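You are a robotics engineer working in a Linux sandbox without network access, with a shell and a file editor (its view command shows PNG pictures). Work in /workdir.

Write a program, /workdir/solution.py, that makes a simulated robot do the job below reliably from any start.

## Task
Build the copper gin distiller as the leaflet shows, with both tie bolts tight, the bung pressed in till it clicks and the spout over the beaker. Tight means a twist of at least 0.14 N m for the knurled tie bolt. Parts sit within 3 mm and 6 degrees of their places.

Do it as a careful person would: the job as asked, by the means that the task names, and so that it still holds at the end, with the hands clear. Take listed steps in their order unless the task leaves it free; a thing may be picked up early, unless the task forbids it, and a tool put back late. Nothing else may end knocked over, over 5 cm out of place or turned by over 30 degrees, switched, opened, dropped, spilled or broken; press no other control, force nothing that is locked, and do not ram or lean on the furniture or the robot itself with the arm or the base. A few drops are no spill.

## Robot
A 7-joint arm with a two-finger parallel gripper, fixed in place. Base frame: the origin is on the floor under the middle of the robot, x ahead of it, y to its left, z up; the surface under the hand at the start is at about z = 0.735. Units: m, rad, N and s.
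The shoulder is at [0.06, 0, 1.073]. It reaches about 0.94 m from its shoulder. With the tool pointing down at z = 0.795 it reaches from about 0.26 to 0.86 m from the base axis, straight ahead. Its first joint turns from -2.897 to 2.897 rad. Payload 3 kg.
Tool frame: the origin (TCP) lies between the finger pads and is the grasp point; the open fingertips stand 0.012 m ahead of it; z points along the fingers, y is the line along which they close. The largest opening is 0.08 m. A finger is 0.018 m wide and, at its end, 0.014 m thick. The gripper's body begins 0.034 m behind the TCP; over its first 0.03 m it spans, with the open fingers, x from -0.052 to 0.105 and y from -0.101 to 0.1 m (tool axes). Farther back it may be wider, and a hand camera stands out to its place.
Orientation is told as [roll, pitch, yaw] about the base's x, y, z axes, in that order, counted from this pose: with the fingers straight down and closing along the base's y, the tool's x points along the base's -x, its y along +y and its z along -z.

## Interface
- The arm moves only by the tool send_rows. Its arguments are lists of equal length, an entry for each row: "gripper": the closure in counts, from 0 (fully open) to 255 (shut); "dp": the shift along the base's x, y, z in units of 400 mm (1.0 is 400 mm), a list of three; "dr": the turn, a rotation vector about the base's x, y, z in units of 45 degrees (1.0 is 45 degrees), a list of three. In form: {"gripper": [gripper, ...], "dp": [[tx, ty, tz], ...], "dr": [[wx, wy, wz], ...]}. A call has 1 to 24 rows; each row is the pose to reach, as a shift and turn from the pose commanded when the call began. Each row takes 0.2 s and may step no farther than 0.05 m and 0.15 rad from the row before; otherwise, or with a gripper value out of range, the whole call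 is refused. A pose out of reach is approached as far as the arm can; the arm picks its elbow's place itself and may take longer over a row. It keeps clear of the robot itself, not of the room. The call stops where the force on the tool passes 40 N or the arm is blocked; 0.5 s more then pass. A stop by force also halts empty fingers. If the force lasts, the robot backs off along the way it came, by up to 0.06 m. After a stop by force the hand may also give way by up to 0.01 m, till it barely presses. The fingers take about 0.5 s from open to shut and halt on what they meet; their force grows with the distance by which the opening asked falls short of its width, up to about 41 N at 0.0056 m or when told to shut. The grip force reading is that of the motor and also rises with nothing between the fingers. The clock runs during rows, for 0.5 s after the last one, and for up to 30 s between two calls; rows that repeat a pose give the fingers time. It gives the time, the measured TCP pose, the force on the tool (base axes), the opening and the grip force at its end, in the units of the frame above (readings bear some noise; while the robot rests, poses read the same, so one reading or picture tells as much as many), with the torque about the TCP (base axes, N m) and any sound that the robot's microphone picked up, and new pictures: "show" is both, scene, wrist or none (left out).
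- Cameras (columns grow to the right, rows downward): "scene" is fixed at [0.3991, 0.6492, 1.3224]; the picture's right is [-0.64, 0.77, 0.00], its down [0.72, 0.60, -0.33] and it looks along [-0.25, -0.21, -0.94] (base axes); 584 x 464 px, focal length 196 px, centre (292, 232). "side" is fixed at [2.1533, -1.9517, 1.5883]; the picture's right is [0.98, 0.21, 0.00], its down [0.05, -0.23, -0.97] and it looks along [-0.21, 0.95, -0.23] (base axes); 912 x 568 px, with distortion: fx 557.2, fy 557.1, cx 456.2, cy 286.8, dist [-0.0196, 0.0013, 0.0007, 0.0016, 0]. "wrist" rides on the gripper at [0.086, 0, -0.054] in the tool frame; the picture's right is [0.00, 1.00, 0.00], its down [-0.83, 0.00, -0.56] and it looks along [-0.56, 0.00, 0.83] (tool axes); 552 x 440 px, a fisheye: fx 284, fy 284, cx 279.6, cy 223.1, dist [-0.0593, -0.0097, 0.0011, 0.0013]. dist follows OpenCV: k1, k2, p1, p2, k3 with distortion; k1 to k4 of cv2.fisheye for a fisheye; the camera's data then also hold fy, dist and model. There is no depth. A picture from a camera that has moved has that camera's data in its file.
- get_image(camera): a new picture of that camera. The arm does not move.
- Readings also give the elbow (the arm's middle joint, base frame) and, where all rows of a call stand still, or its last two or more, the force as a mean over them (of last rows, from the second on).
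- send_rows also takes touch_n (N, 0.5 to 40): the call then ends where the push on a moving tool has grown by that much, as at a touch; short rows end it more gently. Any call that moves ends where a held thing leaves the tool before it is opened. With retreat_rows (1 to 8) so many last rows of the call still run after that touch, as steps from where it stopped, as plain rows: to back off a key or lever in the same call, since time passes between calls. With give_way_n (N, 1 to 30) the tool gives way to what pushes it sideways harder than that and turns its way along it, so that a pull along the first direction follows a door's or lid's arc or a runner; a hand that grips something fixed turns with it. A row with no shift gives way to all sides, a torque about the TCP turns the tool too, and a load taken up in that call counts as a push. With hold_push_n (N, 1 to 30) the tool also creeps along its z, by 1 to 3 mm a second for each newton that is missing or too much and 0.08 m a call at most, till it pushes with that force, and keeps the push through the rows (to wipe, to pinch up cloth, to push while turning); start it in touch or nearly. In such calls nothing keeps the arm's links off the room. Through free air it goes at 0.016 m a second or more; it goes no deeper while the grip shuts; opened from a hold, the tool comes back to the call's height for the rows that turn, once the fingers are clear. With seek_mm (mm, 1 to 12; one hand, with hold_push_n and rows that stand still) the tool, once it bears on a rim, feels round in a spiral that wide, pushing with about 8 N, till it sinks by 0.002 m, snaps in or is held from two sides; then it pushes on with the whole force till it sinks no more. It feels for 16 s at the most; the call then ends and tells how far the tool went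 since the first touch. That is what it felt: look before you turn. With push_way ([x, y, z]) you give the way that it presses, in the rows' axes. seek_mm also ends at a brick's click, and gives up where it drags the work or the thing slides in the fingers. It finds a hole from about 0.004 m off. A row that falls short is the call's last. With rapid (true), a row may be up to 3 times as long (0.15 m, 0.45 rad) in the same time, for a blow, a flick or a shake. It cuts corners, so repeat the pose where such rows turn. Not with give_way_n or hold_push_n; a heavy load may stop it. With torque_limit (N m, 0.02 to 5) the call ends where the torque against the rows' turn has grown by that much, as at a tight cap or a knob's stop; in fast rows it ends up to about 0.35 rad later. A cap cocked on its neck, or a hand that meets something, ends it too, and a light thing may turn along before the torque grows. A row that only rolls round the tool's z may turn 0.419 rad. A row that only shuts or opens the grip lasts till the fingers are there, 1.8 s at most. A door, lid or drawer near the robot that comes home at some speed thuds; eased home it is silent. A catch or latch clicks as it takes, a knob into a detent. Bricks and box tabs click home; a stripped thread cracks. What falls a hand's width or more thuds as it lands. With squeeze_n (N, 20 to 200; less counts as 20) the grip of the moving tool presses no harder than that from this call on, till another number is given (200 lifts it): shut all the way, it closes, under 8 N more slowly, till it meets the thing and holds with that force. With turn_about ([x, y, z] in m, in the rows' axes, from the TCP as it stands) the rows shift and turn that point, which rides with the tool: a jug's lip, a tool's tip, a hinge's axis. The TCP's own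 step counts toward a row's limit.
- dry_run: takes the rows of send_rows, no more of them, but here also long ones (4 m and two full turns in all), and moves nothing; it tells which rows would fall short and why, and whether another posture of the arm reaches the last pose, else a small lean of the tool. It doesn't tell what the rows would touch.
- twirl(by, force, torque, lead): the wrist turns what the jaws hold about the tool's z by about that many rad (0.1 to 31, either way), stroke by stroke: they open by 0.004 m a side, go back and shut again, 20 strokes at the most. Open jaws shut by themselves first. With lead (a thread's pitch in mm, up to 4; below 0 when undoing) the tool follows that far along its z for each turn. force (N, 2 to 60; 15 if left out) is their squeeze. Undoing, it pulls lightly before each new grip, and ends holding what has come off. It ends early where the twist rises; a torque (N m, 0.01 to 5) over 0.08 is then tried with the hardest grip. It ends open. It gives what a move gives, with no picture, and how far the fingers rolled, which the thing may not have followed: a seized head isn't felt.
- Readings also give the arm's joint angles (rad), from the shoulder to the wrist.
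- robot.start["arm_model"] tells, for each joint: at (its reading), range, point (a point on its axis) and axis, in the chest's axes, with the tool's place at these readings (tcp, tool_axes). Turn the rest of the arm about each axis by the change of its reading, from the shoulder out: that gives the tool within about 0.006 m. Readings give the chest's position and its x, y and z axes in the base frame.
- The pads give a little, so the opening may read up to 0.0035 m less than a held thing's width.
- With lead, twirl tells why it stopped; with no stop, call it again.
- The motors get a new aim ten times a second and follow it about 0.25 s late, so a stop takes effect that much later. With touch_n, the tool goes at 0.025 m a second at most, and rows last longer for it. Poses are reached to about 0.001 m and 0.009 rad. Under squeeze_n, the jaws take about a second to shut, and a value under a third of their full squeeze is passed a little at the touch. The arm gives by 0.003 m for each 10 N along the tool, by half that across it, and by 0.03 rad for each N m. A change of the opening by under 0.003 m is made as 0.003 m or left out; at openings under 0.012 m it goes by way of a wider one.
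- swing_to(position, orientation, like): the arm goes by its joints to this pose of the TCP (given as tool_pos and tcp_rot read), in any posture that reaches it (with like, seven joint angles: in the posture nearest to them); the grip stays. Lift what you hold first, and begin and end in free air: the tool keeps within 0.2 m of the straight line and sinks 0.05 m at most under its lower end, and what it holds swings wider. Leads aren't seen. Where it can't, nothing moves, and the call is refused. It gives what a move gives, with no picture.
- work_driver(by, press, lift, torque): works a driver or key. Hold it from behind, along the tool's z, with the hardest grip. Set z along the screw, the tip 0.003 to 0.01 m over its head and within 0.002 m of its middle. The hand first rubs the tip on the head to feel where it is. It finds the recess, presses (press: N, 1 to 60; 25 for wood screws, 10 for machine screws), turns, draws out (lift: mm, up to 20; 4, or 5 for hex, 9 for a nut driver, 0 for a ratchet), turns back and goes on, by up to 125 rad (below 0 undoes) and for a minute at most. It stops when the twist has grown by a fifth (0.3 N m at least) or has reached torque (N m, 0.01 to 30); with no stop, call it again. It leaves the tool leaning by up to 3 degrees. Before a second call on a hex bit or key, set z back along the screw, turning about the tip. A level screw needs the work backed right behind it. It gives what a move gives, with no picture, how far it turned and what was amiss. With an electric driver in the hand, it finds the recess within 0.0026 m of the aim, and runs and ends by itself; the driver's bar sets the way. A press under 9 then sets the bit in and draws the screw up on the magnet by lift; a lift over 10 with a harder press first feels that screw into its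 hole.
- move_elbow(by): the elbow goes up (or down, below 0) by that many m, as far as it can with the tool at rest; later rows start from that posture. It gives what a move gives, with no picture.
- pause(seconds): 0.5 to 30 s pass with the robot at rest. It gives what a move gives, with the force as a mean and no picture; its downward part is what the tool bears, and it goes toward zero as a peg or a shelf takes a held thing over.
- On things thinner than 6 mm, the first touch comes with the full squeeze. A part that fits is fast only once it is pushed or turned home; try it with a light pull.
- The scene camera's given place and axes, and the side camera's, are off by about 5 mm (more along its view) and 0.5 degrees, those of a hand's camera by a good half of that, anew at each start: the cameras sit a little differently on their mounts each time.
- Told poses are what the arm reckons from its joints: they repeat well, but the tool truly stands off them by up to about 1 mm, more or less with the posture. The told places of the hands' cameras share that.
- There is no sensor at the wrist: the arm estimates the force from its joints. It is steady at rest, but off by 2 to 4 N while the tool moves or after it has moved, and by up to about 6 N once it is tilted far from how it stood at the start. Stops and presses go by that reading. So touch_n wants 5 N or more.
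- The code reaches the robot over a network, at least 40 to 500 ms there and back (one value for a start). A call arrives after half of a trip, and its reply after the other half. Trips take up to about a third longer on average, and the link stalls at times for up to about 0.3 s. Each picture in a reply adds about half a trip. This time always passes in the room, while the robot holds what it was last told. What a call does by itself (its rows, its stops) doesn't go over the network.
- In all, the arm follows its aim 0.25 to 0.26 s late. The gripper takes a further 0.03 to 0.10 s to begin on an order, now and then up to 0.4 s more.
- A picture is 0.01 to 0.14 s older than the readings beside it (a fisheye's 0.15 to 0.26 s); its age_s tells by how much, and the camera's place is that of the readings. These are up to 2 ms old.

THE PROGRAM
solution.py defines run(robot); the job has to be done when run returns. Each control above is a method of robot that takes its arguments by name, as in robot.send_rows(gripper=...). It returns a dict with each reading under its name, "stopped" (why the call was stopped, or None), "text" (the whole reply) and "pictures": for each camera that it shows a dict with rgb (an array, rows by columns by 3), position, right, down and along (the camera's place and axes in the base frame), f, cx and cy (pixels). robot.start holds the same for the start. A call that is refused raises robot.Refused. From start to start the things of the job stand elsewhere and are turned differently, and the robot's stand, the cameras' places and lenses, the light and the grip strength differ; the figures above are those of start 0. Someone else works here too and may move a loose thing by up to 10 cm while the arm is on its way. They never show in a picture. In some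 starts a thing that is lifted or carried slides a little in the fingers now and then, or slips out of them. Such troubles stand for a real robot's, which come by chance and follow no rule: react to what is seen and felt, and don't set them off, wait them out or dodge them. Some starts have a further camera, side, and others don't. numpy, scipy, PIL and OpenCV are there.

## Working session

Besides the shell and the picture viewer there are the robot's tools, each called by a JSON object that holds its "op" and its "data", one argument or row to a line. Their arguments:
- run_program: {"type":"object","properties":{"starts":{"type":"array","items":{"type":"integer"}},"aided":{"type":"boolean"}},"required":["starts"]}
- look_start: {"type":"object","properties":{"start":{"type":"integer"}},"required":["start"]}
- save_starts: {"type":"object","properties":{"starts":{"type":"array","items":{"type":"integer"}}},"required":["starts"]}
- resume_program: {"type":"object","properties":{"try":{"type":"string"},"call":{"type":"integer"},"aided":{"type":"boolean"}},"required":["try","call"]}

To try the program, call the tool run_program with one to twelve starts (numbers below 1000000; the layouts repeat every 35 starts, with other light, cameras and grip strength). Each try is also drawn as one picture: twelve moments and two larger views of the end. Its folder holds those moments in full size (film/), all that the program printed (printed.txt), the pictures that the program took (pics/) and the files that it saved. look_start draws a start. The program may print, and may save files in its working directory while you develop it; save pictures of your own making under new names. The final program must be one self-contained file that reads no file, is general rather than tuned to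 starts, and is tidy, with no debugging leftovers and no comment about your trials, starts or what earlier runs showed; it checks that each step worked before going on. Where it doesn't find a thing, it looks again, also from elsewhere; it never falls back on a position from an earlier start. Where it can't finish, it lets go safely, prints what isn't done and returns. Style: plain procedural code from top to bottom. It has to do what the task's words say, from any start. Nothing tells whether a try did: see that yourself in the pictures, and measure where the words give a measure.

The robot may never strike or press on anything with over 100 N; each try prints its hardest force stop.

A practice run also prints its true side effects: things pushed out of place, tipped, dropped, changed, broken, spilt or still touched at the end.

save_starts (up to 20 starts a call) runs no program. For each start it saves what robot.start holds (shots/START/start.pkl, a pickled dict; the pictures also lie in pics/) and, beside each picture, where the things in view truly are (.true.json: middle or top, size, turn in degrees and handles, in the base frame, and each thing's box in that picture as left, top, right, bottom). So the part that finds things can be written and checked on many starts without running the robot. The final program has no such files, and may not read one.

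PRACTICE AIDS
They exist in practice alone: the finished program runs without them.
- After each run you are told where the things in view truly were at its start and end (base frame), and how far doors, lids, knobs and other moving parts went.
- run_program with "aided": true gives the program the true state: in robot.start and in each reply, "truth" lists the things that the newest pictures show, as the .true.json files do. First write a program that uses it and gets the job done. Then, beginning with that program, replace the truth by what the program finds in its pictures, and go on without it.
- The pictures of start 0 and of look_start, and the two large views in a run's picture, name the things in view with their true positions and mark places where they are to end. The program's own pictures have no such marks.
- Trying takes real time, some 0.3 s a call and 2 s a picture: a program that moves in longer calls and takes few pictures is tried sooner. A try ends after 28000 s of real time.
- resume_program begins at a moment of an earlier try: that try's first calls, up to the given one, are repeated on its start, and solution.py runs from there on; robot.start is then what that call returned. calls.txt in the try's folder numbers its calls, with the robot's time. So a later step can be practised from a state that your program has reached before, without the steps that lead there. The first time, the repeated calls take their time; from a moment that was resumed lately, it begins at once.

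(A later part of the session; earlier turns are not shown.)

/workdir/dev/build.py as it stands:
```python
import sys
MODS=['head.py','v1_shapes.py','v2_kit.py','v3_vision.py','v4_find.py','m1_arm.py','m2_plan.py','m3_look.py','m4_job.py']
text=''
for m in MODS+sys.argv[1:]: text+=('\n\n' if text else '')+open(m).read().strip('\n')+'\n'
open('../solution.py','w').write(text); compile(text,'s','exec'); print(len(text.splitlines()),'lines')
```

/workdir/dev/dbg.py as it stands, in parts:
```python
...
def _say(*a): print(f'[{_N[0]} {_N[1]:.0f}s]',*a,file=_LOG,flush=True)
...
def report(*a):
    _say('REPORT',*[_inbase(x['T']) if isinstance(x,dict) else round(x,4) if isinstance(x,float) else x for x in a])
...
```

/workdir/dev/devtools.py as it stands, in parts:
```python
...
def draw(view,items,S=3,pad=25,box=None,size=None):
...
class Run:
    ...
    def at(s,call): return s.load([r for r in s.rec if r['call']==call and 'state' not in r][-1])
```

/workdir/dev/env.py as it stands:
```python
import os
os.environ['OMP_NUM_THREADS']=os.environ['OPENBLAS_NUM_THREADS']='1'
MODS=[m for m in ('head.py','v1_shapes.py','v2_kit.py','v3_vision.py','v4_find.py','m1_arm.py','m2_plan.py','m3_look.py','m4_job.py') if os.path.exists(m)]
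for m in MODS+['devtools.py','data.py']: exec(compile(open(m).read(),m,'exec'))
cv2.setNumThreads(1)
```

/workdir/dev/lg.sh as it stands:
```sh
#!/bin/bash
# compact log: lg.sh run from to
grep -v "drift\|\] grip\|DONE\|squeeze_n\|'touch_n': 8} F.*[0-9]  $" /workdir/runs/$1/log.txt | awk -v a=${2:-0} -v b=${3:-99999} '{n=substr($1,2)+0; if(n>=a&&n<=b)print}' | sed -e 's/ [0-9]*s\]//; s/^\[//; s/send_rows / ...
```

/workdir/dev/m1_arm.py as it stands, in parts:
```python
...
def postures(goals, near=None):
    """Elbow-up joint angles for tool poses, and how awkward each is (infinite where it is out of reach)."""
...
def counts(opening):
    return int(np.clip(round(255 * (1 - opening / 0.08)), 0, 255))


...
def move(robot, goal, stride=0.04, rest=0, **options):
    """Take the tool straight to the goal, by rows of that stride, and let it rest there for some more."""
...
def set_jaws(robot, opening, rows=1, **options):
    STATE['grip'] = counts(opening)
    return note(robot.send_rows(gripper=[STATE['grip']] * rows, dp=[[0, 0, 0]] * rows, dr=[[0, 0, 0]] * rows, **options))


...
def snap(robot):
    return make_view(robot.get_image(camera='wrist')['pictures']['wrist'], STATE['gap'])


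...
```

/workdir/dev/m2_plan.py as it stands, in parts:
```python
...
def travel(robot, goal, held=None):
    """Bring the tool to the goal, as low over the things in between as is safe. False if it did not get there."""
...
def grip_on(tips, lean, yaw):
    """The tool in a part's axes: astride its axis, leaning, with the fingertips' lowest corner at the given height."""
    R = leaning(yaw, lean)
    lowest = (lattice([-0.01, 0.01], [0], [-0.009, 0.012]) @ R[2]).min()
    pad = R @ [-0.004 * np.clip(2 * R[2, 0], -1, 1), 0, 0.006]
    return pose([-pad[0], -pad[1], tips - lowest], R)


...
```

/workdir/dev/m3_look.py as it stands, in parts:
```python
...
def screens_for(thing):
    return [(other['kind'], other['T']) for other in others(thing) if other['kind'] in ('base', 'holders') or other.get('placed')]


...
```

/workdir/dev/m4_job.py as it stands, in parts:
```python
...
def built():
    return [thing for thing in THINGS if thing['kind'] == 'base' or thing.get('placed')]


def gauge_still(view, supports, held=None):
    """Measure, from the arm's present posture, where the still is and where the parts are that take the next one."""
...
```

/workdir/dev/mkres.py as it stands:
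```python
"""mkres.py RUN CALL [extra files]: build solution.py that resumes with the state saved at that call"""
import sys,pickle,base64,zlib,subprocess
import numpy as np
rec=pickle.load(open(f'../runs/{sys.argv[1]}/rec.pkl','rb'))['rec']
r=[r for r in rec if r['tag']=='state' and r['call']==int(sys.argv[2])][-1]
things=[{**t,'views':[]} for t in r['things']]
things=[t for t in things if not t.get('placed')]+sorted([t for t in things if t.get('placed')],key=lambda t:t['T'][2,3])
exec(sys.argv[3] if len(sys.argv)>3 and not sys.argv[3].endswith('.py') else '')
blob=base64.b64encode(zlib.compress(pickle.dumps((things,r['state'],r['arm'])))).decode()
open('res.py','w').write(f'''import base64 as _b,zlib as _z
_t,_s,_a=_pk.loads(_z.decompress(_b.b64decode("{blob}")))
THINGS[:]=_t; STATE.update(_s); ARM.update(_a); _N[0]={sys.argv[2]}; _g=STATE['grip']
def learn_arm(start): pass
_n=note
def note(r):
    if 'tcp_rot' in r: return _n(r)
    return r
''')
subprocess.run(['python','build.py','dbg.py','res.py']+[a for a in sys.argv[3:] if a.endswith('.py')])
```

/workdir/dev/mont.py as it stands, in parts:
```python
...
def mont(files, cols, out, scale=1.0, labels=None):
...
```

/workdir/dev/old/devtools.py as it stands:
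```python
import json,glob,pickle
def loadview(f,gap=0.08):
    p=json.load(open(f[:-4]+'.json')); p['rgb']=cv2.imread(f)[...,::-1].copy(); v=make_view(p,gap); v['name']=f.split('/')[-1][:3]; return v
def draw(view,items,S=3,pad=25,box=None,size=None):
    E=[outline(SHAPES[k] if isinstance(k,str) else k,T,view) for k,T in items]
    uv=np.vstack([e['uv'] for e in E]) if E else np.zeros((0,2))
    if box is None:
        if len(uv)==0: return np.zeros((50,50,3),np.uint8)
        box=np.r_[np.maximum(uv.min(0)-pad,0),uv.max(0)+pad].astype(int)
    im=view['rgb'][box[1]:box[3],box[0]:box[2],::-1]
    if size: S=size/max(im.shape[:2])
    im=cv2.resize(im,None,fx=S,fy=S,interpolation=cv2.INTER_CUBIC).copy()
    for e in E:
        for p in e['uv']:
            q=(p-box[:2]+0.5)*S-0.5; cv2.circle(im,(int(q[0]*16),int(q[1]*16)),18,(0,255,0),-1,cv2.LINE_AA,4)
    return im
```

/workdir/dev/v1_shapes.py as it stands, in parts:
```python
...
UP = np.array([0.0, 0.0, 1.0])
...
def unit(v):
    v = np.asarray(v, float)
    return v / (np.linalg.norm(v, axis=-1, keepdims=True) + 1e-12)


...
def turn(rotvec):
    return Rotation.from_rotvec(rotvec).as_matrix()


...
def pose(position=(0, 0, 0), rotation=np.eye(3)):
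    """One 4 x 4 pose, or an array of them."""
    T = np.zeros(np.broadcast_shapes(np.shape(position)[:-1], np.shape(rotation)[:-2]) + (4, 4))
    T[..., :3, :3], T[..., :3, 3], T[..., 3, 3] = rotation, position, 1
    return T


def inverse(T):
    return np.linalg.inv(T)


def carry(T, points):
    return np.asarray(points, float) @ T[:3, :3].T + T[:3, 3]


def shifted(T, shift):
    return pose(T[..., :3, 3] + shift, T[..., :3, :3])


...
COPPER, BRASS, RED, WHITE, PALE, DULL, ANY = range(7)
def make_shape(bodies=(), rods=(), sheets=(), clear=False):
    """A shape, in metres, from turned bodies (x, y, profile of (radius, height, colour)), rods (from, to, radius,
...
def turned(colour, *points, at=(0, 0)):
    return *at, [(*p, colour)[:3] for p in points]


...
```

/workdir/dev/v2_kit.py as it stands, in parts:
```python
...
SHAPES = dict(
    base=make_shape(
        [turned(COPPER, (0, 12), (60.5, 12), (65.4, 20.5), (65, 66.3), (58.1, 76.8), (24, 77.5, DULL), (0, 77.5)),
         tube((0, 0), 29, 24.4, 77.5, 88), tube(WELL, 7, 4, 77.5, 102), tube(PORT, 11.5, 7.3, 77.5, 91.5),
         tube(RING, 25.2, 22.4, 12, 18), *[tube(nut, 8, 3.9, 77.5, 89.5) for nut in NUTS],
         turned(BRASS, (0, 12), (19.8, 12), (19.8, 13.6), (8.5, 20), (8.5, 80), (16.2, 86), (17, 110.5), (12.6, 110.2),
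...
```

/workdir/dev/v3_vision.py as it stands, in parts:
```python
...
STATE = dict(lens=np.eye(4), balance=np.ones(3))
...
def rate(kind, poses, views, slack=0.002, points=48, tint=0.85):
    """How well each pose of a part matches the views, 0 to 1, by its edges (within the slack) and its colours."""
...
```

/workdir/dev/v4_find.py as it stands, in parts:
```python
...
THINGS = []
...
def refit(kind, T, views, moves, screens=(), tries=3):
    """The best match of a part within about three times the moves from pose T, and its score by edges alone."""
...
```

```bash
cd /workdir/dev
./lg.sh 013_start3 0 9999 170 | grep -v "{'touch_n': 8} F[^a-z]*gap [0-9. ]*$"
```

```text
341 survey []
346 confirm basket True 0.65 d [-0.4,0.3,-0.0] [30.8,-149.1,-0.1] tilt 0.0
349 confirm basket True 0.6 d [-0.4,0.2,-0.1] [30.6,-149.5,-0.1] tilt 0.0
356 hold basket 0.6 d [-2.4,0.0,0.8] rot [-0.4,-3.3,-0.1]
356 still d [0.2,-0.2,0.1] chamber [-0.5,-0.1,183.6] tilt 0.0
358 hold basket 0.58 d [-0.0,0.0,0.1] rot [0.0,-0.3,-0.0]
358 still d [-0.1,0.1,-0.1] chamber [-0.6,-0.1,183.6] tilt 0.0
360 {'touch_n': 6} F [-0.9,1.3,2.5] gap 0.0416 
360 basket short 0.0116
363 still d [-0.2,0.0,0.2] basket [-1.3,-0.8,191.5] tilt 0.0
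363 basket placed 0.5129 [-1.3,-0.8,191.5] tilt 0.0 free 0.5566 [-1.4,-1.4,191.5] tilt 0.2
367 confirm head True 0.69 d [-0.1,0.1,-0.2] [392.9,-19.2,-0.8] tilt 0.0
370 confirm head True 0.57 d [-0.1,0.0,0.1] [392.9,-19.3,-0.7] tilt 0.0
376 hold head 0.54 d [-1.1,0.1,2.1] rot [-1.0,0.9,1.6]
376 still d [-0.1,0.0,0.2] chamber [-1.0,-0.2,183.6] tilt 0.0
378 hold head 0.58 d [0.2,-0.1,0.5] rot [-0.0,-0.2,0.1]
378 still d [-0.1,-0.2,-0.1] chamber [-1.1,-0.4,183.6] tilt 0.0
380 {'touch_n': 6} F [0.8,1.6,2.5] gap 0.0196 
380 head short -0.0004
383 still d [-0.0,-0.0,0.0] head [-0.5,0.5,219.5] tilt 0.0
383 head placed 0.5932 [-0.5,0.5,219.5] tilt 0.0 free 0.6138 [-0.4,0.6,219.1] tilt 0.1
387 confirm bolt True 0.43 d [-0.1,0.0,0.5] [460.0,49.8,-0.9] tilt 1.0
390 confirm bolt True 0.43 d [-0.1,0.2,0.0] [460.0,49.9,-0.9] tilt 1.1
396 hold bolt 0.51 d [1.0,-0.7,-0.2] rot [0.3,-0.0,-0.1]
396 still d [0.3,-0.3,0.0] head [-0.4,0.3,219.5] tilt 0.0
398 hold bolt 0.5 d [1.3,0.2,-0.2] rot [-0.0,0.9,-0.0]
398 still d [-0.0,0.1,-0.0] head [-0.4,0.0,219.5] tilt 0.0
400 {'touch_n': 6} F [1.0,1.5,0.0] gap 0.0213 
400 bolt short 0.1403
401 hold bolt 0.46 d [-1.3,0.1,-0.0] rot [0.1,-1.1,0.2]
401 still d [-0.0,0.2,-0.0] head [-0.3,0.1,219.5] tilt 0.0
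403 hold bolt 0.36 d [1.1,0.1,0.2] rot [-0.1,0.7,-0.1]
403 still d [-0.2,0.1,-0.3] head [-0.4,0.0,219.5] tilt 0.0
405 hold bolt 0.33 d [-0.1,0.0,-0.1] rot [0.0,0.0,0.0]
405 still d [-0.2,0.2,-0.2] head [-0.4,0.1,219.5] tilt 0.0
407 {'touch_n': 6} F [-2.8,1.1,1.7] gap 0.0213 stopped in row 5
407 bolt short 0.009
410 still d [0.6,0.0,0.1] bolt [-0.3,-47.2,86.0] tilt 0.2
410 bolt placed 0.3675 [-0.3,-47.2,86.0] tilt 0.2 free 0.4535 [-0.4,-47.2,86.5] tilt 0.1
415 confirm bolt True 0.41 d [-0.2,-0.2,0.3] [400.6,49.2,-0.9] tilt 1.0
418 confirm bolt True 0.4 d [-0.2,0.2,0.6] [400.6,49.4,-0.2] tilt 1.1
426 hold bolt 0.42 d [5.7,0.1,-0.8] rot [-0.1,2.5,0.0]
426 still d [0.1,0.3,-0.0] head [-0.3,-0.1,219.6] tilt 0.0
428 hold bolt 0.46 d [-4.4,0.2,0.3] rot [-0.0,-2.4,-0.3]
428 still d [0.2,-0.2,-0.1] head [-0.2,-0.1,219.6] tilt 0.0
430 {'touch_n': 6} F [1.7,1.9,-0.4] gap 0.0217 
430 bolt short 0.1394
431 hold bolt 0.44 d [-2.0,-0.1,0.5] rot [0.2,-1.7,0.1]
431 still d [-0.0,0.1,0.0] head [-0.2,-0.2,219.6] tilt 0.0
433 hold bolt 0.35 d [-6.3,0.5,0.7] rot [-0.2,-4.2,-0.1]
433 still d [0.2,-0.1,-0.0] head [-0.2,-0.2,219.5] tilt 0.0
435 hold bolt 0.28 d [2.5,-0.6,-0.9] rot [0.2,1.0,-0.1]
435 still d [0.3,-0.0,-0.3] head [-0.2,0.3,219.5] tilt 0.0
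437 {'touch_n': 6} F [0.1,0.8,2.8] gap 0.0213 stopped in row 5
437 bolt short 0.0098
440 still d [-0.5,0.3,-0.0] bolt [0.4,46.8,86.8] tilt 0.2
440 bolt placed 0.3982 [0.4,46.8,86.8] tilt 0.2 free 0.4175 [0.2,46.7,87.3] tilt 0.3
445 confirm condenser True 0.53 d [-0.1,0.9,0.8] [478.2,-137.8,0.7] tilt 0.3
448 confirm condenser True 0.58 d [-0.0,-0.1,-0.3] [478.4,-137.9,0.5] tilt 0.4
450 {} F [0.7,1.2,0.8] gap 0.0 stopped in row 4: the held thing left the tool
458 stock 2s condenser 0.57 [478.0,-138.5,-0.2] tilt 0.2; MISSING []
462 confirm condenser True 0.51 d [0.1,0.0,0.0] [477.9,-138.6,-0.2] tilt 0.2
465 confirm condenser True 0.57 d [-0.0,0.0,-0.1] [478.0,-138.7,-0.3] tilt 0.2
472 hold condenser 0.59 d [-0.0,-0.3,0.1] rot [0.1,-0.0,-0.3]
472 still d [-0.2,-0.5,-0.1]
474 hold condenser 0.58 d [0.3,0.1,-0.2] rot [-0.1,-0.0,-0.4]
474 still d [-0.2,0.3,-0.1]
476 {'touch_n': 6} F [1.6,-0.2,3.1] gap 0.0206 
476 condenser short 0.0002
479 still d [0.3,-0.2,-0.1] condenser [125.2,-0.1,89.2] tilt 0.0
479 condenser placed 0.5226 [125.2,-0.1,89.2] tilt 0.0 free 0.5593 [125.5,0.0,89.5] tilt 0.3
484 confirm pipe True 0.8 d [-0.1,-0.6,0.3] [305.5,-125.8,-0.1] tilt 0.0
487 confirm pipe True 0.79 d [0.0,1.2,-0.3] [304.4,-125.8,-0.4] tilt 0.0
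494 hold pipe 0.7 d [0.2,0.2,0.0] rot [-0.0,0.3,0.1]
494 still d [-0.1,-0.4,0.1] head [-0.5,0.5,219.5] tilt 0.0 condenser [125.1,-0.3,89.2] tilt 0.0
496 hold pipe 0.67 d [0.4,-0.3,-0.0] rot [0.6,0.4,-0.0]
496 still d [-0.3,-0.0,0.2] head [-0.6,0.7,219.5] tilt 0.0 condenser [125.0,-0.5,89.2] tilt 0.0
498 {'touch_n': 6} F [1.1,0.5,1.3] gap 0.0109 
498 pipe short -0.0012
501 still d [-0.1,-0.1,0.1] pipe [62.1,-0.1,250.5] tilt 0.0
501 pipe placed 0.5862 [62.1,-0.1,250.5] tilt 0.0 free 0.6633 [63.5,-1.7,247.4] tilt 3.5
501 END cpu 28.30497832
```

View /workdir/runs/013_start3/film.png

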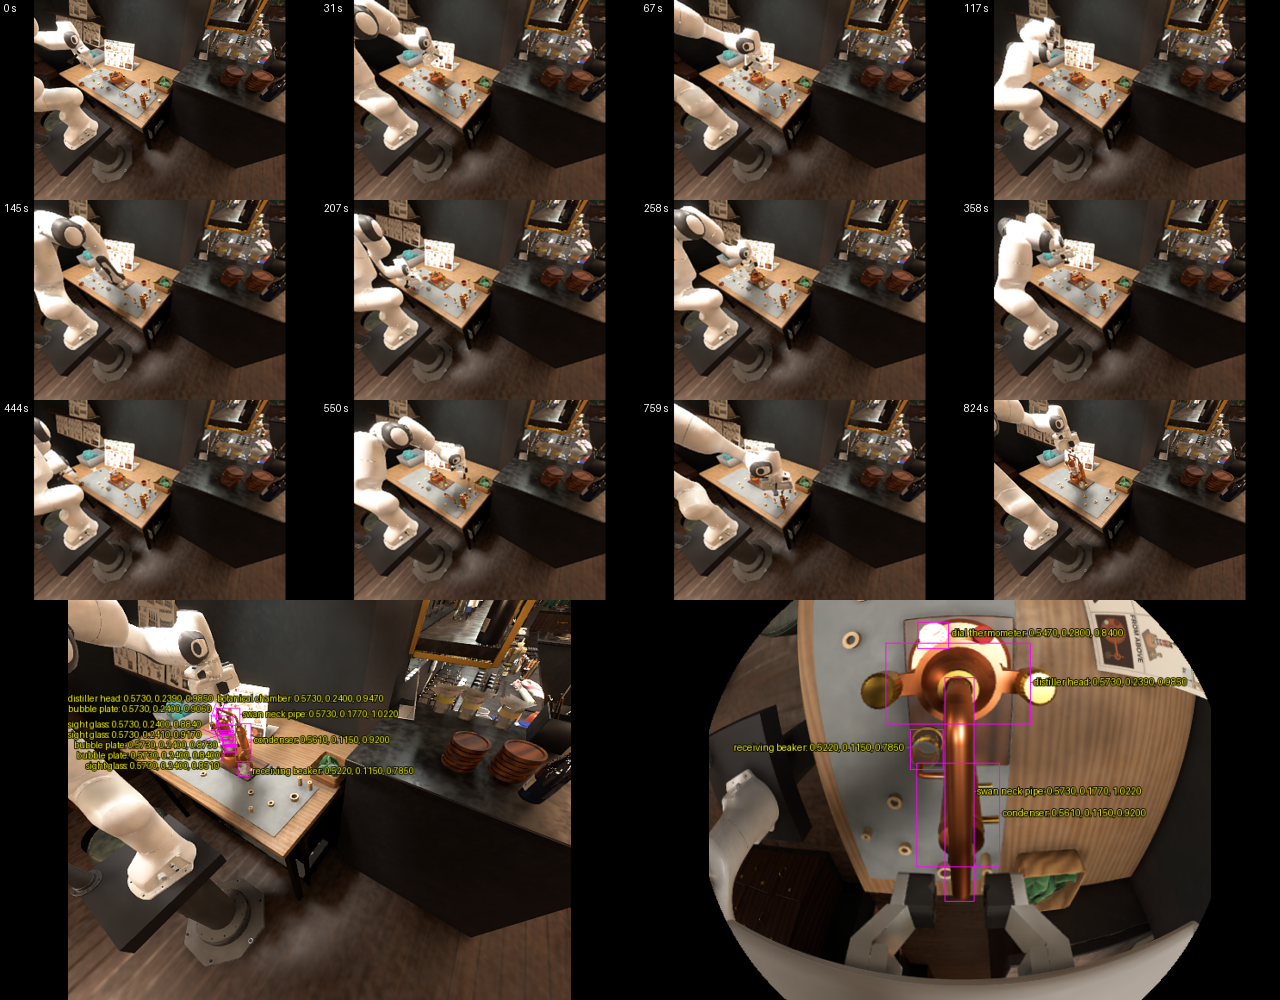

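```bash
cd /workdir/dev && cat > tmp.py <<'EOF'
exec(open('env.py').read())
R=Run('013_start3'); ims=[]
for call in (396,398,405,426,428,431,433,435):
    v=R.at(call)
    t=min([t for t in THINGS if t['kind']=='bolt' and not t.get('placed')],key=lambda t:np.linalg.norm(t['T'][:2,3]-STATE['tool'][:2,3]))
    im=draw(v,[('bolt',t['T'])],S=2.2,box=(235,110,325,400)); raw=draw(v,[],S=2.2,box=(235,110,325,400))
    ims.append(np.hstack([raw,im]))
mont(ims,4,'m1.png')
EOF
python tmp.py
```

```text
(no output)
```

View /workdir/dev/m1.png

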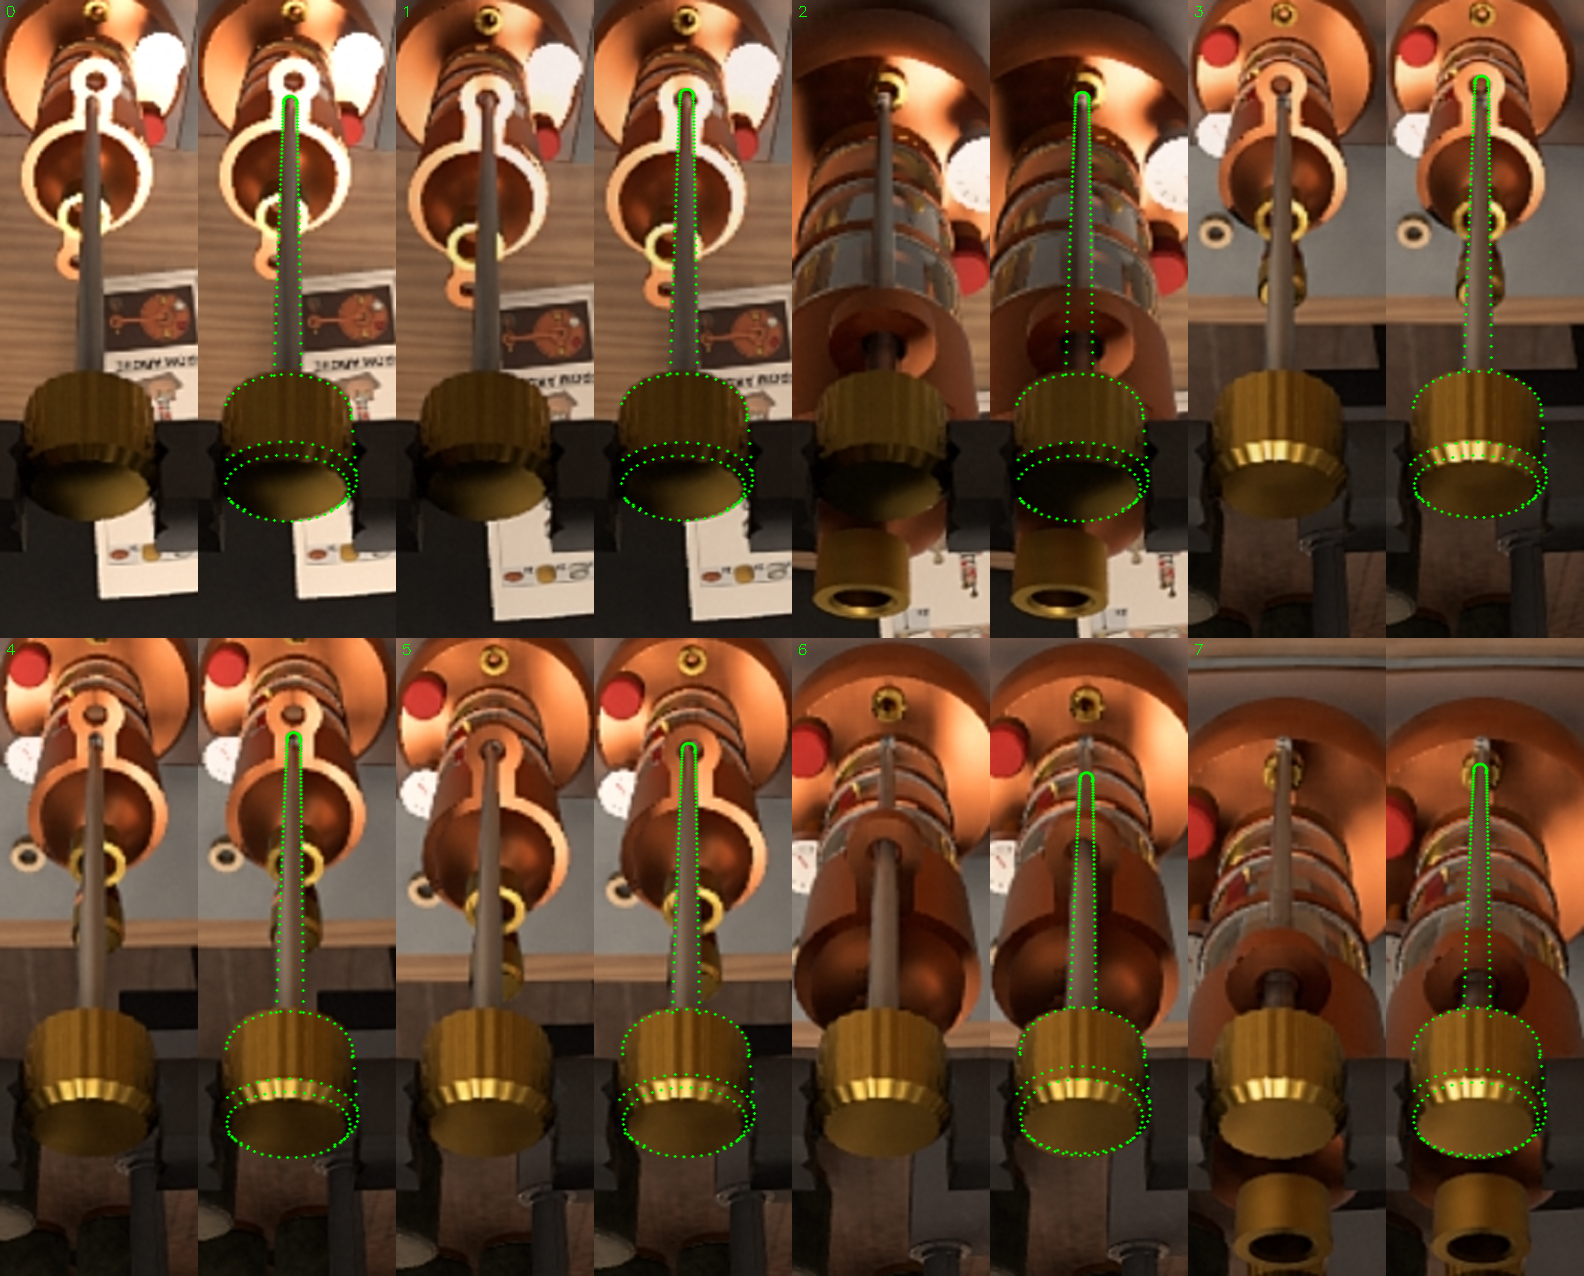

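```bash
cd /workdir/dev && cat > tmp.py <<'EOF'
exec(open('env.py').read())
R=Run('013_start3'); ims=[]
SHAPES['tip']=make_shape([turned(DULL,(0,0),(2.3,0),(2.3,12),(0,12))]); SHAPES['tip']['rims']=SHAPES['tip']['rims'][SHAPES['tip']['rims'][:,2]==0]
np.set_printoptions(precision=2)
for calls,ref in (((396,398,401,403,405),396),((426,428,431,433,435),428)):
    R.at(ref); H=min([t for t in THINGS if t['kind']=='bolt' and not t.get('placed')],key=lambda t:np.linalg.norm(t['T'][:2,3]-STATE['tool'][:2,3]))['hold']
    A=np.radians(np.arange(-4,4.01,0.1)); P=pose(rotation=turn(np.outer(A,[0,1,0])))@H; V=[]
    for call in calls:
        v=R.at(call); v['told']=inverse(STATE['tool'])@v['told']; V.append(v)
        out=[]
        for tint in (0,0.85):
            s=rate('tip',P,[v],0.0003,232,tint); k=s.argmax(); s2=s.copy(); s2[max(0,k-5):k+6]=0
            out.append(f'{np.degrees(A[k]):.1f} {s[k]:.2f} next {np.degrees(A[s2.argmax()]):.1f} {s2.max():.2f}')
        print(call,*out,sep=' | ')
        ims.append(np.vstack([draw(v,[],S=7,box=(265,140,295,185))]))
    s=rate('tip',P,V[:2],0.0003,232,0.85); print('pair',np.degrees(A[s.argmax()]),s[::3])
mont(ims,5,'m1.png')
EOF
python tmp.py
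```

```text
396 | 0.1 0.68 next -1.3 0.38 | 0.1 0.66 next -1.3 0.37
398 | 0.9 0.42 next -3.4 0.34 | 0.8 0.38 next -3.4 0.33
401 | -3.7 0.38 next -0.2 0.36 | -3.7 0.37 next -3.1 0.25
403 | 1.0 0.52 next 0.4 0.20 | 1.0 0.50 next 0.4 0.19
405 | 0.8 0.55 next 3.7 0.30 | 0.8 0.53 next 0.2 0.18
pair 0.1000000000000032 [0.24 0.23 0.29 0.31 0.31 0.28 0.26 0.28 0.32 0.29 0.24 0.21 0.31 0.46 0.48 0.21 0.23 0.17 0.02 0.   0.   0.04 0.08 0.18 0.16 0.05 0.  ]
426 | -1.4 0.51 next 2.4 0.39 | -1.4 0.39 next -3.2 0.36
428 | 0.1 0.74 next -1.5 0.55 | 0.2 0.61 next -3.1 0.25
431 | -1.5 0.41 next -0.8 0.28 | -1.5 0.27 next -0.8 0.24
433 | 1.6 0.24 next -3.5 0.15 | -3.5 0.15 next 1.6 0.13
435 | -0.6 0.42 next 0.0 0.23 | -0.6 0.41 next 0.0 0.22
pair 0.20000000000000373 [0.13 0.2  0.31 0.34 0.27 0.19 0.14 0.2  0.25 0.26 0.26 0.17 0.23 0.4  0.5  0.31 0.11 0.01 0.   0.06 0.13 0.1  0.1  0.04 0.03 0.02 0.05]
```

View /workdir/dev/m1.png

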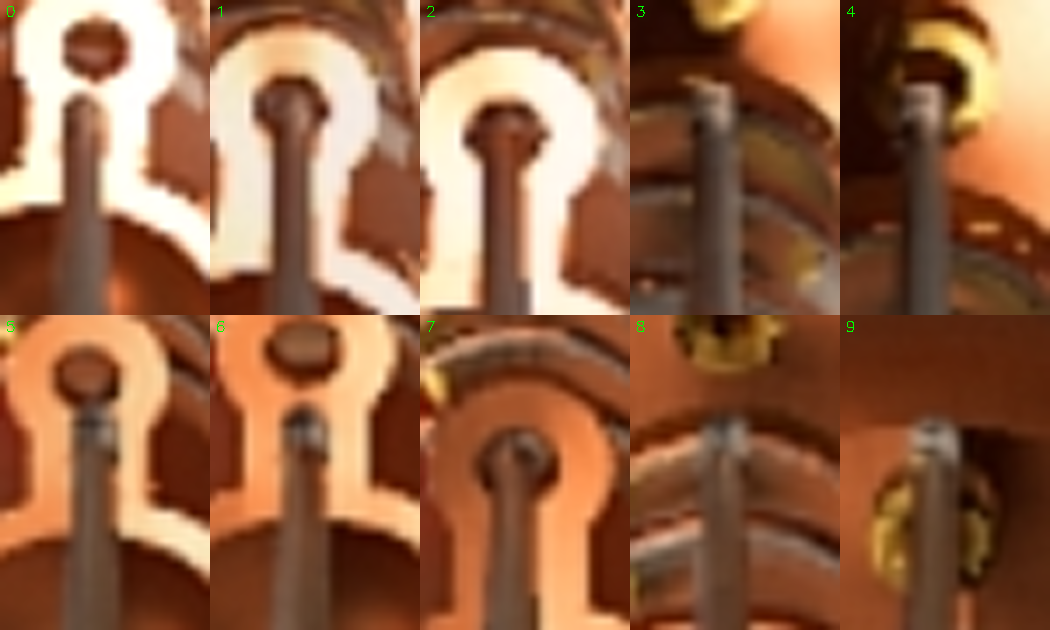

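```bash
cd /workdir/dev && head -3 ../runs/013_start3/calls.txt; tail -2 ../runs/013_start3/calls.txt; cat > x1.py <<'EOF'
def _short(r): return r['text'].replace('\n',' | ')
def look_bolt(robot,bolt):
    view=snap(robot); gauge_still(view,[])
    score,T=refit('bolt',bolt['T'],[view],np.diag([.0007,.0007,.002,0.001,0.001,0]),screens_for(bolt)); bolt['T']=T
    report('bolt at',score,bolt)
def _run(robot):
    note(robot.start) if 'tcp_rot' in robot.start else None
    set_jaws(robot,0.032)
    bolt=[t for t in built() if t['kind']=='bolt'][-1]
    out=unit((bolt['T']-built()[0]['T'])[:3,3]*[1,1,0])
    def at(roll):
        yaw=np.arctan2(-out[1],-out[0])
        g=grip_on(0.158,0,yaw-roll)
        return shifted(g,carry(bolt['T'],[0,0,0.16])-[0,0,0.16])
    report('q',postures(np.array([at(-0.65),at(0),at(0.65)])))
    assert travel(robot,shifted(at(0),0.03*UP)); look_bolt(robot,bolt)
    move(robot,at(0),0.005,1,touch_n=8); look_bolt(robot,bolt)
    for k in range(5):
        move(robot,at(-0.65),0.01,1)
        r=note(robot.twirl(by=1.3,force=15,lead=1.0)); _say(_short(r) if k==0 else _short(r)[:30], np.round(STATE['q'][6],2), STATE['tool'][2,3])
        STATE['grip']=counts(0.032)
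        move(robot,at(0),0.01,1); look_bolt(robot,bolt)
    for k in range(6):
        move(robot,at(-0.65),0.01,1)
        set_jaws(robot,0,1,squeeze_n=40)
        r=move(robot,shifted(at(0.65),-0.001*UP),0.01,1,torque_limit=0.1); _say(_short(r) if k==0 else '')
        set_jaws(robot,0.032)
        move(robot,at(0),0.01,1); look_bolt(robot,bolt)
EOF
python mkres.py 013_start3 440 x1.py
```

```text
1 1.3 s send_rows
2 3.1 s swing_to
3 3.3 s get_image
500 824.0 s send_rows
501 824.1 s get_image
1305 lines
```

{"op": "resume_program", "data": {
  "try": "013_start3",
  "call": 440,
  "aided": true
}}

```text
start 3: the program ran to its end; ended at 827 s after 63 calls; force stops 0; side effects: none; picture: runs/014_start3/film.png
truly, at the start (base frame, m): bubble plate middle [0.608, 0.385, 0.763], turned -90.0 degrees; bubble cap middle [0.521, 0.457, 0.752], turned -35.0 degrees; sight glass middle [0.556, 0.638, 0.756], turned -122.0 degrees; bubble plate middle [0.518, 0.385, 0.763], turned -90.0 degrees; bubble cap middle [0.591, 0.566, 0.752], turned -149.0 degrees; sight glass middle [0.52, 0.525, 0.758], turned -176.0 degrees; bubble plate middle [0.318, 0.526, 0.753], turned 37.0 degrees; bubble cap middle [0.428, 0.465, 0.752], turned -90.0 degrees; sight glass middle [0.428, 0.545, 0.758], turned -90.0 degrees; botanical chamber middle [0.69, -0.029, 0.755], turned 97.0 degrees; botanical basket middle [0.424, 0.209, 0.757], turned -10.0 degrees; distiller head middle [0.554, -0.153, 0.766], turned -169.0 degrees; condenser middle [0.43, -0.228, 0.831], turned -150.0 degrees; swan neck pipe middle [0.448, -0.065, 0.773], turned -90.0 degrees; dial thermometer middle [0.568, -0.304, 0.753], turned 60.0 degrees; receiving beaker middle [0.44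, 0.041, 0.771], turned -84.0 degrees
truly, at the end (base frame, m): bubble plate middle [0.573, 0.24, 0.873], turned -104.0 degrees; sight glass middle [0.572, 0.241, 0.917], turned -171.0 degrees; bubble plate middle [0.573, 0.24, 0.84], turned -128.0 degrees; sight glass middle [0.573, 0.24, 0.851], turned 104.0 degrees; bubble plate middle [0.573, 0.24, 0.906], turned 6.0 degrees; sight glass middle [0.573, 0.24, 0.884], turned -100.0 degrees; botanical chamber middle [0.573, 0.241, 0.947], turned 107.0 degrees; botanical basket middle [0.573, 0.241, 0.947], turned -14.0 degrees; distiller head middle [0.573, 0.241, 0.985], turned 90.0 degrees; condenser middle [0.43, -0.228, 0.831], turned -150.0 degrees; swan neck pipe middle [0.448, -0.065, 0.773], turned -90.0 degrees; dial thermometer middle [0.546, 0.279, 0.84], turned 177.0 degrees; receiving beaker middle [0.521, 0.115, 0.785], turned 26.0 degrees; knurled tie bolt middle [0.624, -0.158, 0.827], turned -89.0 degrees; knurled tie bolt middle [0.527, 0.24, 0.914], turned -70.0 degrees; filler bung middle [0.6, 0.28, 0.836], turned -76.0 degrees
```

```bash
cd /workdir/dev && grep -v "still d" ../runs/014_start3/log.txt | cut -c1-900 | sed 's/, /,/g' | head -60
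```

```text
[441 724s] REPORT q (array([[ 4.02323048e-01, 2.53221800e-01, 2.43389159e-03,
         1.92356350e+00,-6.90690411e-04, 9.64726028e-01,
        -3.37800638e+00],
       [ 4.02370997e-01, 2.53284058e-01, 2.43550756e-03,
         1.92347394e+00,-6.91337073e-04, 9.64753321e-01,
        -2.72795656e+00],
       [ 4.02388184e-01, 2.53385484e-01, 2.43604656e-03,
         1.92332801e+00,-6.91772773e-04, 9.64797801e-01,
        -2.07793869e+00]]),array([1.10016759e-02,9.04092969e-06,9.04504911e-06]))
[445 727s] REPORT bolt at 0.0 [0.4,46.8,86.7] tilt 0.2
[446 730s]    send_rows {'touch_n': 8} F [0.9,0.6,2.3] M [-0.06,0.27,0.12] gap 0.0329  
[447 730s] REPORT bolt at 0.0594 [-1.2,47.3,86.3] tilt 0.1
[449 736s]    twirl {'force': 15,'lead': 1.0} F [2.0,1.5,0.7] M [-0.28,0.27,0.06] gap 0.0 {'fingers rolled': 0.0,'strokes': 0} the jaws are shut,and hold nothing
[449 736s] t: 736.1 | tool_pos: [0.6201,0.2414,0.9998] | tcp_rot: [0.003,0.004,-2.505] | ft_force: [2.0,1.5,0.7] | mean force: [1.95,1.51,0.65] | torque: [-0.28,0.27,0.06] | finger_gap: 0.0 | finger_force: 19.9 | joint angles: [0.129,0.264,0.297,1.925,-0.096,0.963,-3.307] | elbow: [0.2141,0.0439,1.3581] | chest position: [0.0,-0.0,1.0729] | chest axes: [[1.0,0.0,0.0],[0.0,1.0,0.0],[0.0,0.0,1.0]] | fingers rolled: 0.0 | strokes: 0 | stopped: the jaws are shut,and hold nothing -3.31 0.9998
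[451 738s] REPORT bolt at 0.0858 [-2.0,47.0,85.5] tilt 0.1
[453 744s]    twirl {'force': 15,'lead': 1.0} F [-0.1,1.1,0.7] M [-0.01,-0.03,-0.03] gap 0.0 {'fingers rolled': 0.0,'strokes': 0} the jaws are shut,and hold nothing
[453 744s] t: 743.7 | tool_pos: [0.6207, -3.31 0.999
[455 746s] REPORT bolt at 0.0526 [-4.2,47.5,86.0] tilt 0.1
[457 751s]    twirl {'force': 15,'lead': 1.0} F [0.5,-0.4,1.7] M [0.09,-0.06,-0.18] gap 0.0 {'fingers rolled': 0.0,'strokes': 0} the jaws are shut,and hold nothing
[457 751s] t: 751.3 | tool_pos: [0.6207, -3.3 0.9994
[459 753s] REPORT bolt at 0.0349 [-4.5,47.4,86.5] tilt 0.1
[461 759s]    twirl {'force': 15,'lead': 1.0} F [1.8,1.3,0.9] M [-0.16,0.33,-0.04] gap 0.0 {'fingers rolled': 0.0,'strokes': 0} the jaws are shut,and hold nothing
[461 759s] t: 759.3 | tool_pos: [0.6205, -3.29 0.9996
[463 761s] REPORT bolt at 0.0641 [-6.3,46.1,87.8] tilt 0.2
[465 767s]    twirl {'force': 15,'lead': 1.0} F [-0.3,0.2,0.6] M [-0.1,-0.01,0.06] gap 0.0 {'fingers rolled': 0.0,'strokes': 0} the jaws are shut,and hold nothing
[465 767s] t: 766.9 | tool_pos: [0.6189, -3.3 1.0017
[467 769s] REPORT bolt at 0.0558 [-5.0,46.0,86.7] tilt 0.2
[469 773s]    send_rows {'squeeze_n': 40} F [-0.3,2.1,1.3] M [-0.21,-0.19,0.05] gap 0.0  
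[470 776s]    send_rows {'torque_limit': 0.1} F [0.6,2.2,1.0] M [-0.04,0.09,-0.03] gap 0.0  
[470 776s] t: 776.0 | tool_pos: [0.6193,0.2449,0.9995] | tcp_rot: [0.003,0.0,2.477] | ft_force: [0.6,2.2,1.0] | torque: [-0.04,0.09,-0.03] | finger_gap: 0.0 | finger_force: 23.8 | joint angles: [0.194,0.265,0.234,1.918,-0.077,0.969,-2.012] | elbow: [0.214,0.0502,1.357] | joints allow a turn about the tool's z of: [4.189,-1.745] | chest position: [0.0,-0.0,1.0729] | chest axes: [[1.0,0.0,0.0],[0.0,1.0,0.0],[0.0,0.0,1.0]]
[473 779s] REPORT bolt at 0.042 [-5.4,46.0,86.3] tilt 0.2
[475 783s]    send_rows {'squeeze_n': 40} F [0.6,1.3,0.5] M [0.07,0.2,0.07] gap 0.0  
[476 786s]    send_rows {'torque_limit': 0.1} F [0.8,1.6,1.7] M [-0.23,0.03,0.01] gap 0.0  
[476 786s] 
[479 790s] REPORT bolt at 0.0494 [-5.2,45.4,85.8] tilt 0.2
[481 793s]    send_rows {'squeeze_n': 40} F [1.0,0.3,2.1] M [-0.11,0.06,0.05] gap 0.0  
[482 796s]    send_rows {'torque_limit': 0.1} F [1.4,1.7,0.8] M [-0.22,0.21,0.11] gap 0.0  
[482 796s] 
[485 799s] REPORT bolt at 0.0918 [-5.3,44.9,85.8] tilt 0.2
[487 803s]    send_rows {'squeeze_n': 40} F [1.1,1.2,0.9] M [-0.03,0.2,-0.02] gap 0.0  
[488 804s]    send_rows {'torque_limit': 0.1} F [0.3,0.6,1.5] M [-0.16,0.14,-0.09] gap 0.0  stopped in row 5: the torque grew by the amount asked
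[488 804s] 
[491 807s] REPORT bolt at 0.0523 [-5.2,44.9,86.1] tilt 0.3
[493 811s]    send_rows {'squeeze_n': 40} F [0.1,2.3,1.8] M [-0.4,0.04,0.18] gap 0.0  
[494 814s]    send_rows {'torque_limit': 0.1} F [0.8,0.8,-0.1] M [-0.11,0.18,0.05] gap 0.0  
[494 814s] 
[497 817s] REPORT bolt at 0.0658 [-5.3,44.7,85.7] tilt 0.2
[499 821s]    send_rows {'squeeze_n': 40} F [0.7,0.7,-0.3] M [-0.07,0.09,0.09] gap 0.0  
[500 824s]    send_rows {'torque_limit': 0.1} F [2.1,1.8,0.2] M [-0.11,0.15,0.05] gap 0.0  
[500 824s] 
[503 827s] REPORT bolt at 0.0622 [-5.8,44.4,86.2] tilt 0.3
[503 827s] END cpu 6.615147509
```

View /workdir/runs/014_start3/film.png

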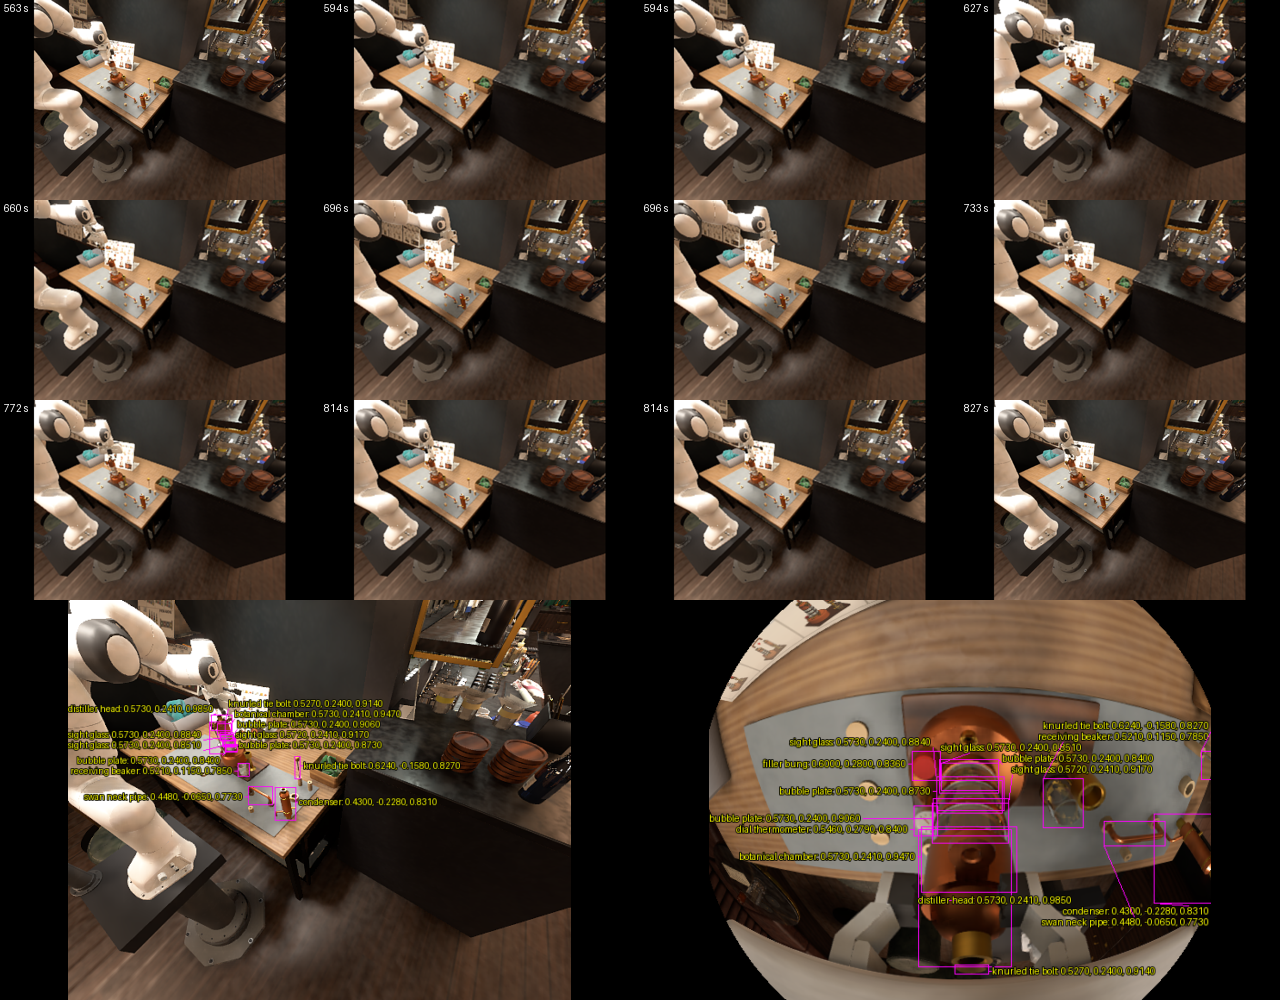

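```bash
cd /workdir/dev && python - <<'EOF'
s=open('x1.py').read()
s=s.replace("bolt=[t for t in built() if t['kind']=='bolt'][-1]","bolt=min([t for t in built() if t['kind']=='bolt'],key=lambda t:t['T'][0,3])")
s=s.replace("    report('q',postures(np.array([at(-0.65),at(0),at(0.65)])))\n","")
s=s[:s.index("    for k in range(5)")]+'''    for k in range(24):
        move(robot,at(-0.65),0.01,1)
        r=note(robot.twirl(by=1.3,force=15,lead=1.0,torque=0.2)); _say(np.round(STATE['q'][6],2), STATE['tool'][2,3], [t['centre']+[t['yaw']] for t in r.get('truth',[]) if 'bolt' in t['name']])
        STATE['grip']=counts(0.032)
        if k%3==2 or r['stopped']:
            move(robot,at(0),0.01,1); look_bolt(robot,bolt); _say([t['centre']+[t['yaw']] for t in _TR[max(_TR)] if 'bolt' in t['name']][-1:])
        if r['stopped'] and k>0: _say(_short(r)[-300:]); STATE['n']=STATE.get('n',0)+1
        if STATE.get('n',0)>2: break
'''
open('x1.py','w').write(s)
EOF
python mkres.py 013_start3 440 x1.py
```

```text
1301 lines
```

{"op": "resume_program", "data": {
  "try": "013_start3",
  "call": 440,
  "aided": true
}}

```text
start 3: the program ran to its end; ended at 994 s after 72 calls; force stops 0; side effects: none; picture: runs/015_start3/film.png
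truly, at the start (base frame, m): bubble plate middle [0.608, 0.385, 0.763], turned -90.0 degrees; bubble cap middle [0.521, 0.457, 0.752], turned -35.0 degrees; sight glass middle [0.556, 0.638, 0.756], turned -122.0 degrees; bubble plate middle [0.518, 0.385, 0.763], turned -90.0 degrees; bubble cap middle [0.591, 0.566, 0.752], turned -149.0 degrees; sight glass middle [0.52, 0.525, 0.758], turned -176.0 degrees; bubble plate middle [0.318, 0.526, 0.753], turned 37.0 degrees; bubble cap middle [0.428, 0.465, 0.752], turned -90.0 degrees; sight glass middle [0.428, 0.545, 0.758], turned -90.0 degrees; botanical chamber middle [0.69, -0.029, 0.755], turned 97.0 degrees; botanical basket middle [0.424, 0.209, 0.757], turned -10.0 degrees; distiller head middle [0.554, -0.153, 0.766], turned -169.0 degrees; condenser middle [0.43, -0.228, 0.831], turned -150.0 degrees; swan neck pipe middle [0.448, -0.065, 0.773], turned -90.0 degrees; dial thermometer middle [0.568, -0.304, 0.753], turned 60.0 degrees; receiving beaker middle [0.44, 0.041, 0.771], turned -84.0 degrees
truly, at the end (base frame, m): bubble plate middle [0.569, 0.239, 0.873], turned -107.0 degrees; sight glass middle [0.568, 0.241, 0.917], turned -172.0 degrees; bubble plate middle [0.569, 0.238, 0.84], turned -130.0 degrees; sight glass middle [0.569, 0.239, 0.851], turned 101.0 degrees; bubble plate middle [0.569, 0.241, 0.906], turned 4.0 degrees; sight glass middle [0.569, 0.24, 0.884], turned -102.0 degrees; botanical chamber middle [0.568, 0.242, 0.947], turned 106.0 degrees; distiller head middle [0.569, 0.242, 0.985], turned 91.0 degrees; condenser middle [0.43, -0.228, 0.831], turned -150.0 degrees; swan neck pipe middle [0.448, -0.065, 0.773], turned -90.0 degrees; dial thermometer middle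 [0.544, 0.279, 0.84], turned 174.0 degrees; receiving beaker middle [0.51, 0.116, 0.785], turned 23.0 degrees; knurled tie bolt middle [0.624, -0.158, 0.827], turned -89.0 degrees; knurled tie bolt middle [0.523, 0.24, 0.909], turned -67.0 degrees; filler bung middle [0.598, 0.277, 0.836], turned -78.0 degrees; distiller boiler middle [0.567, 0.191, 0.8], turned -93.0 degrees
```

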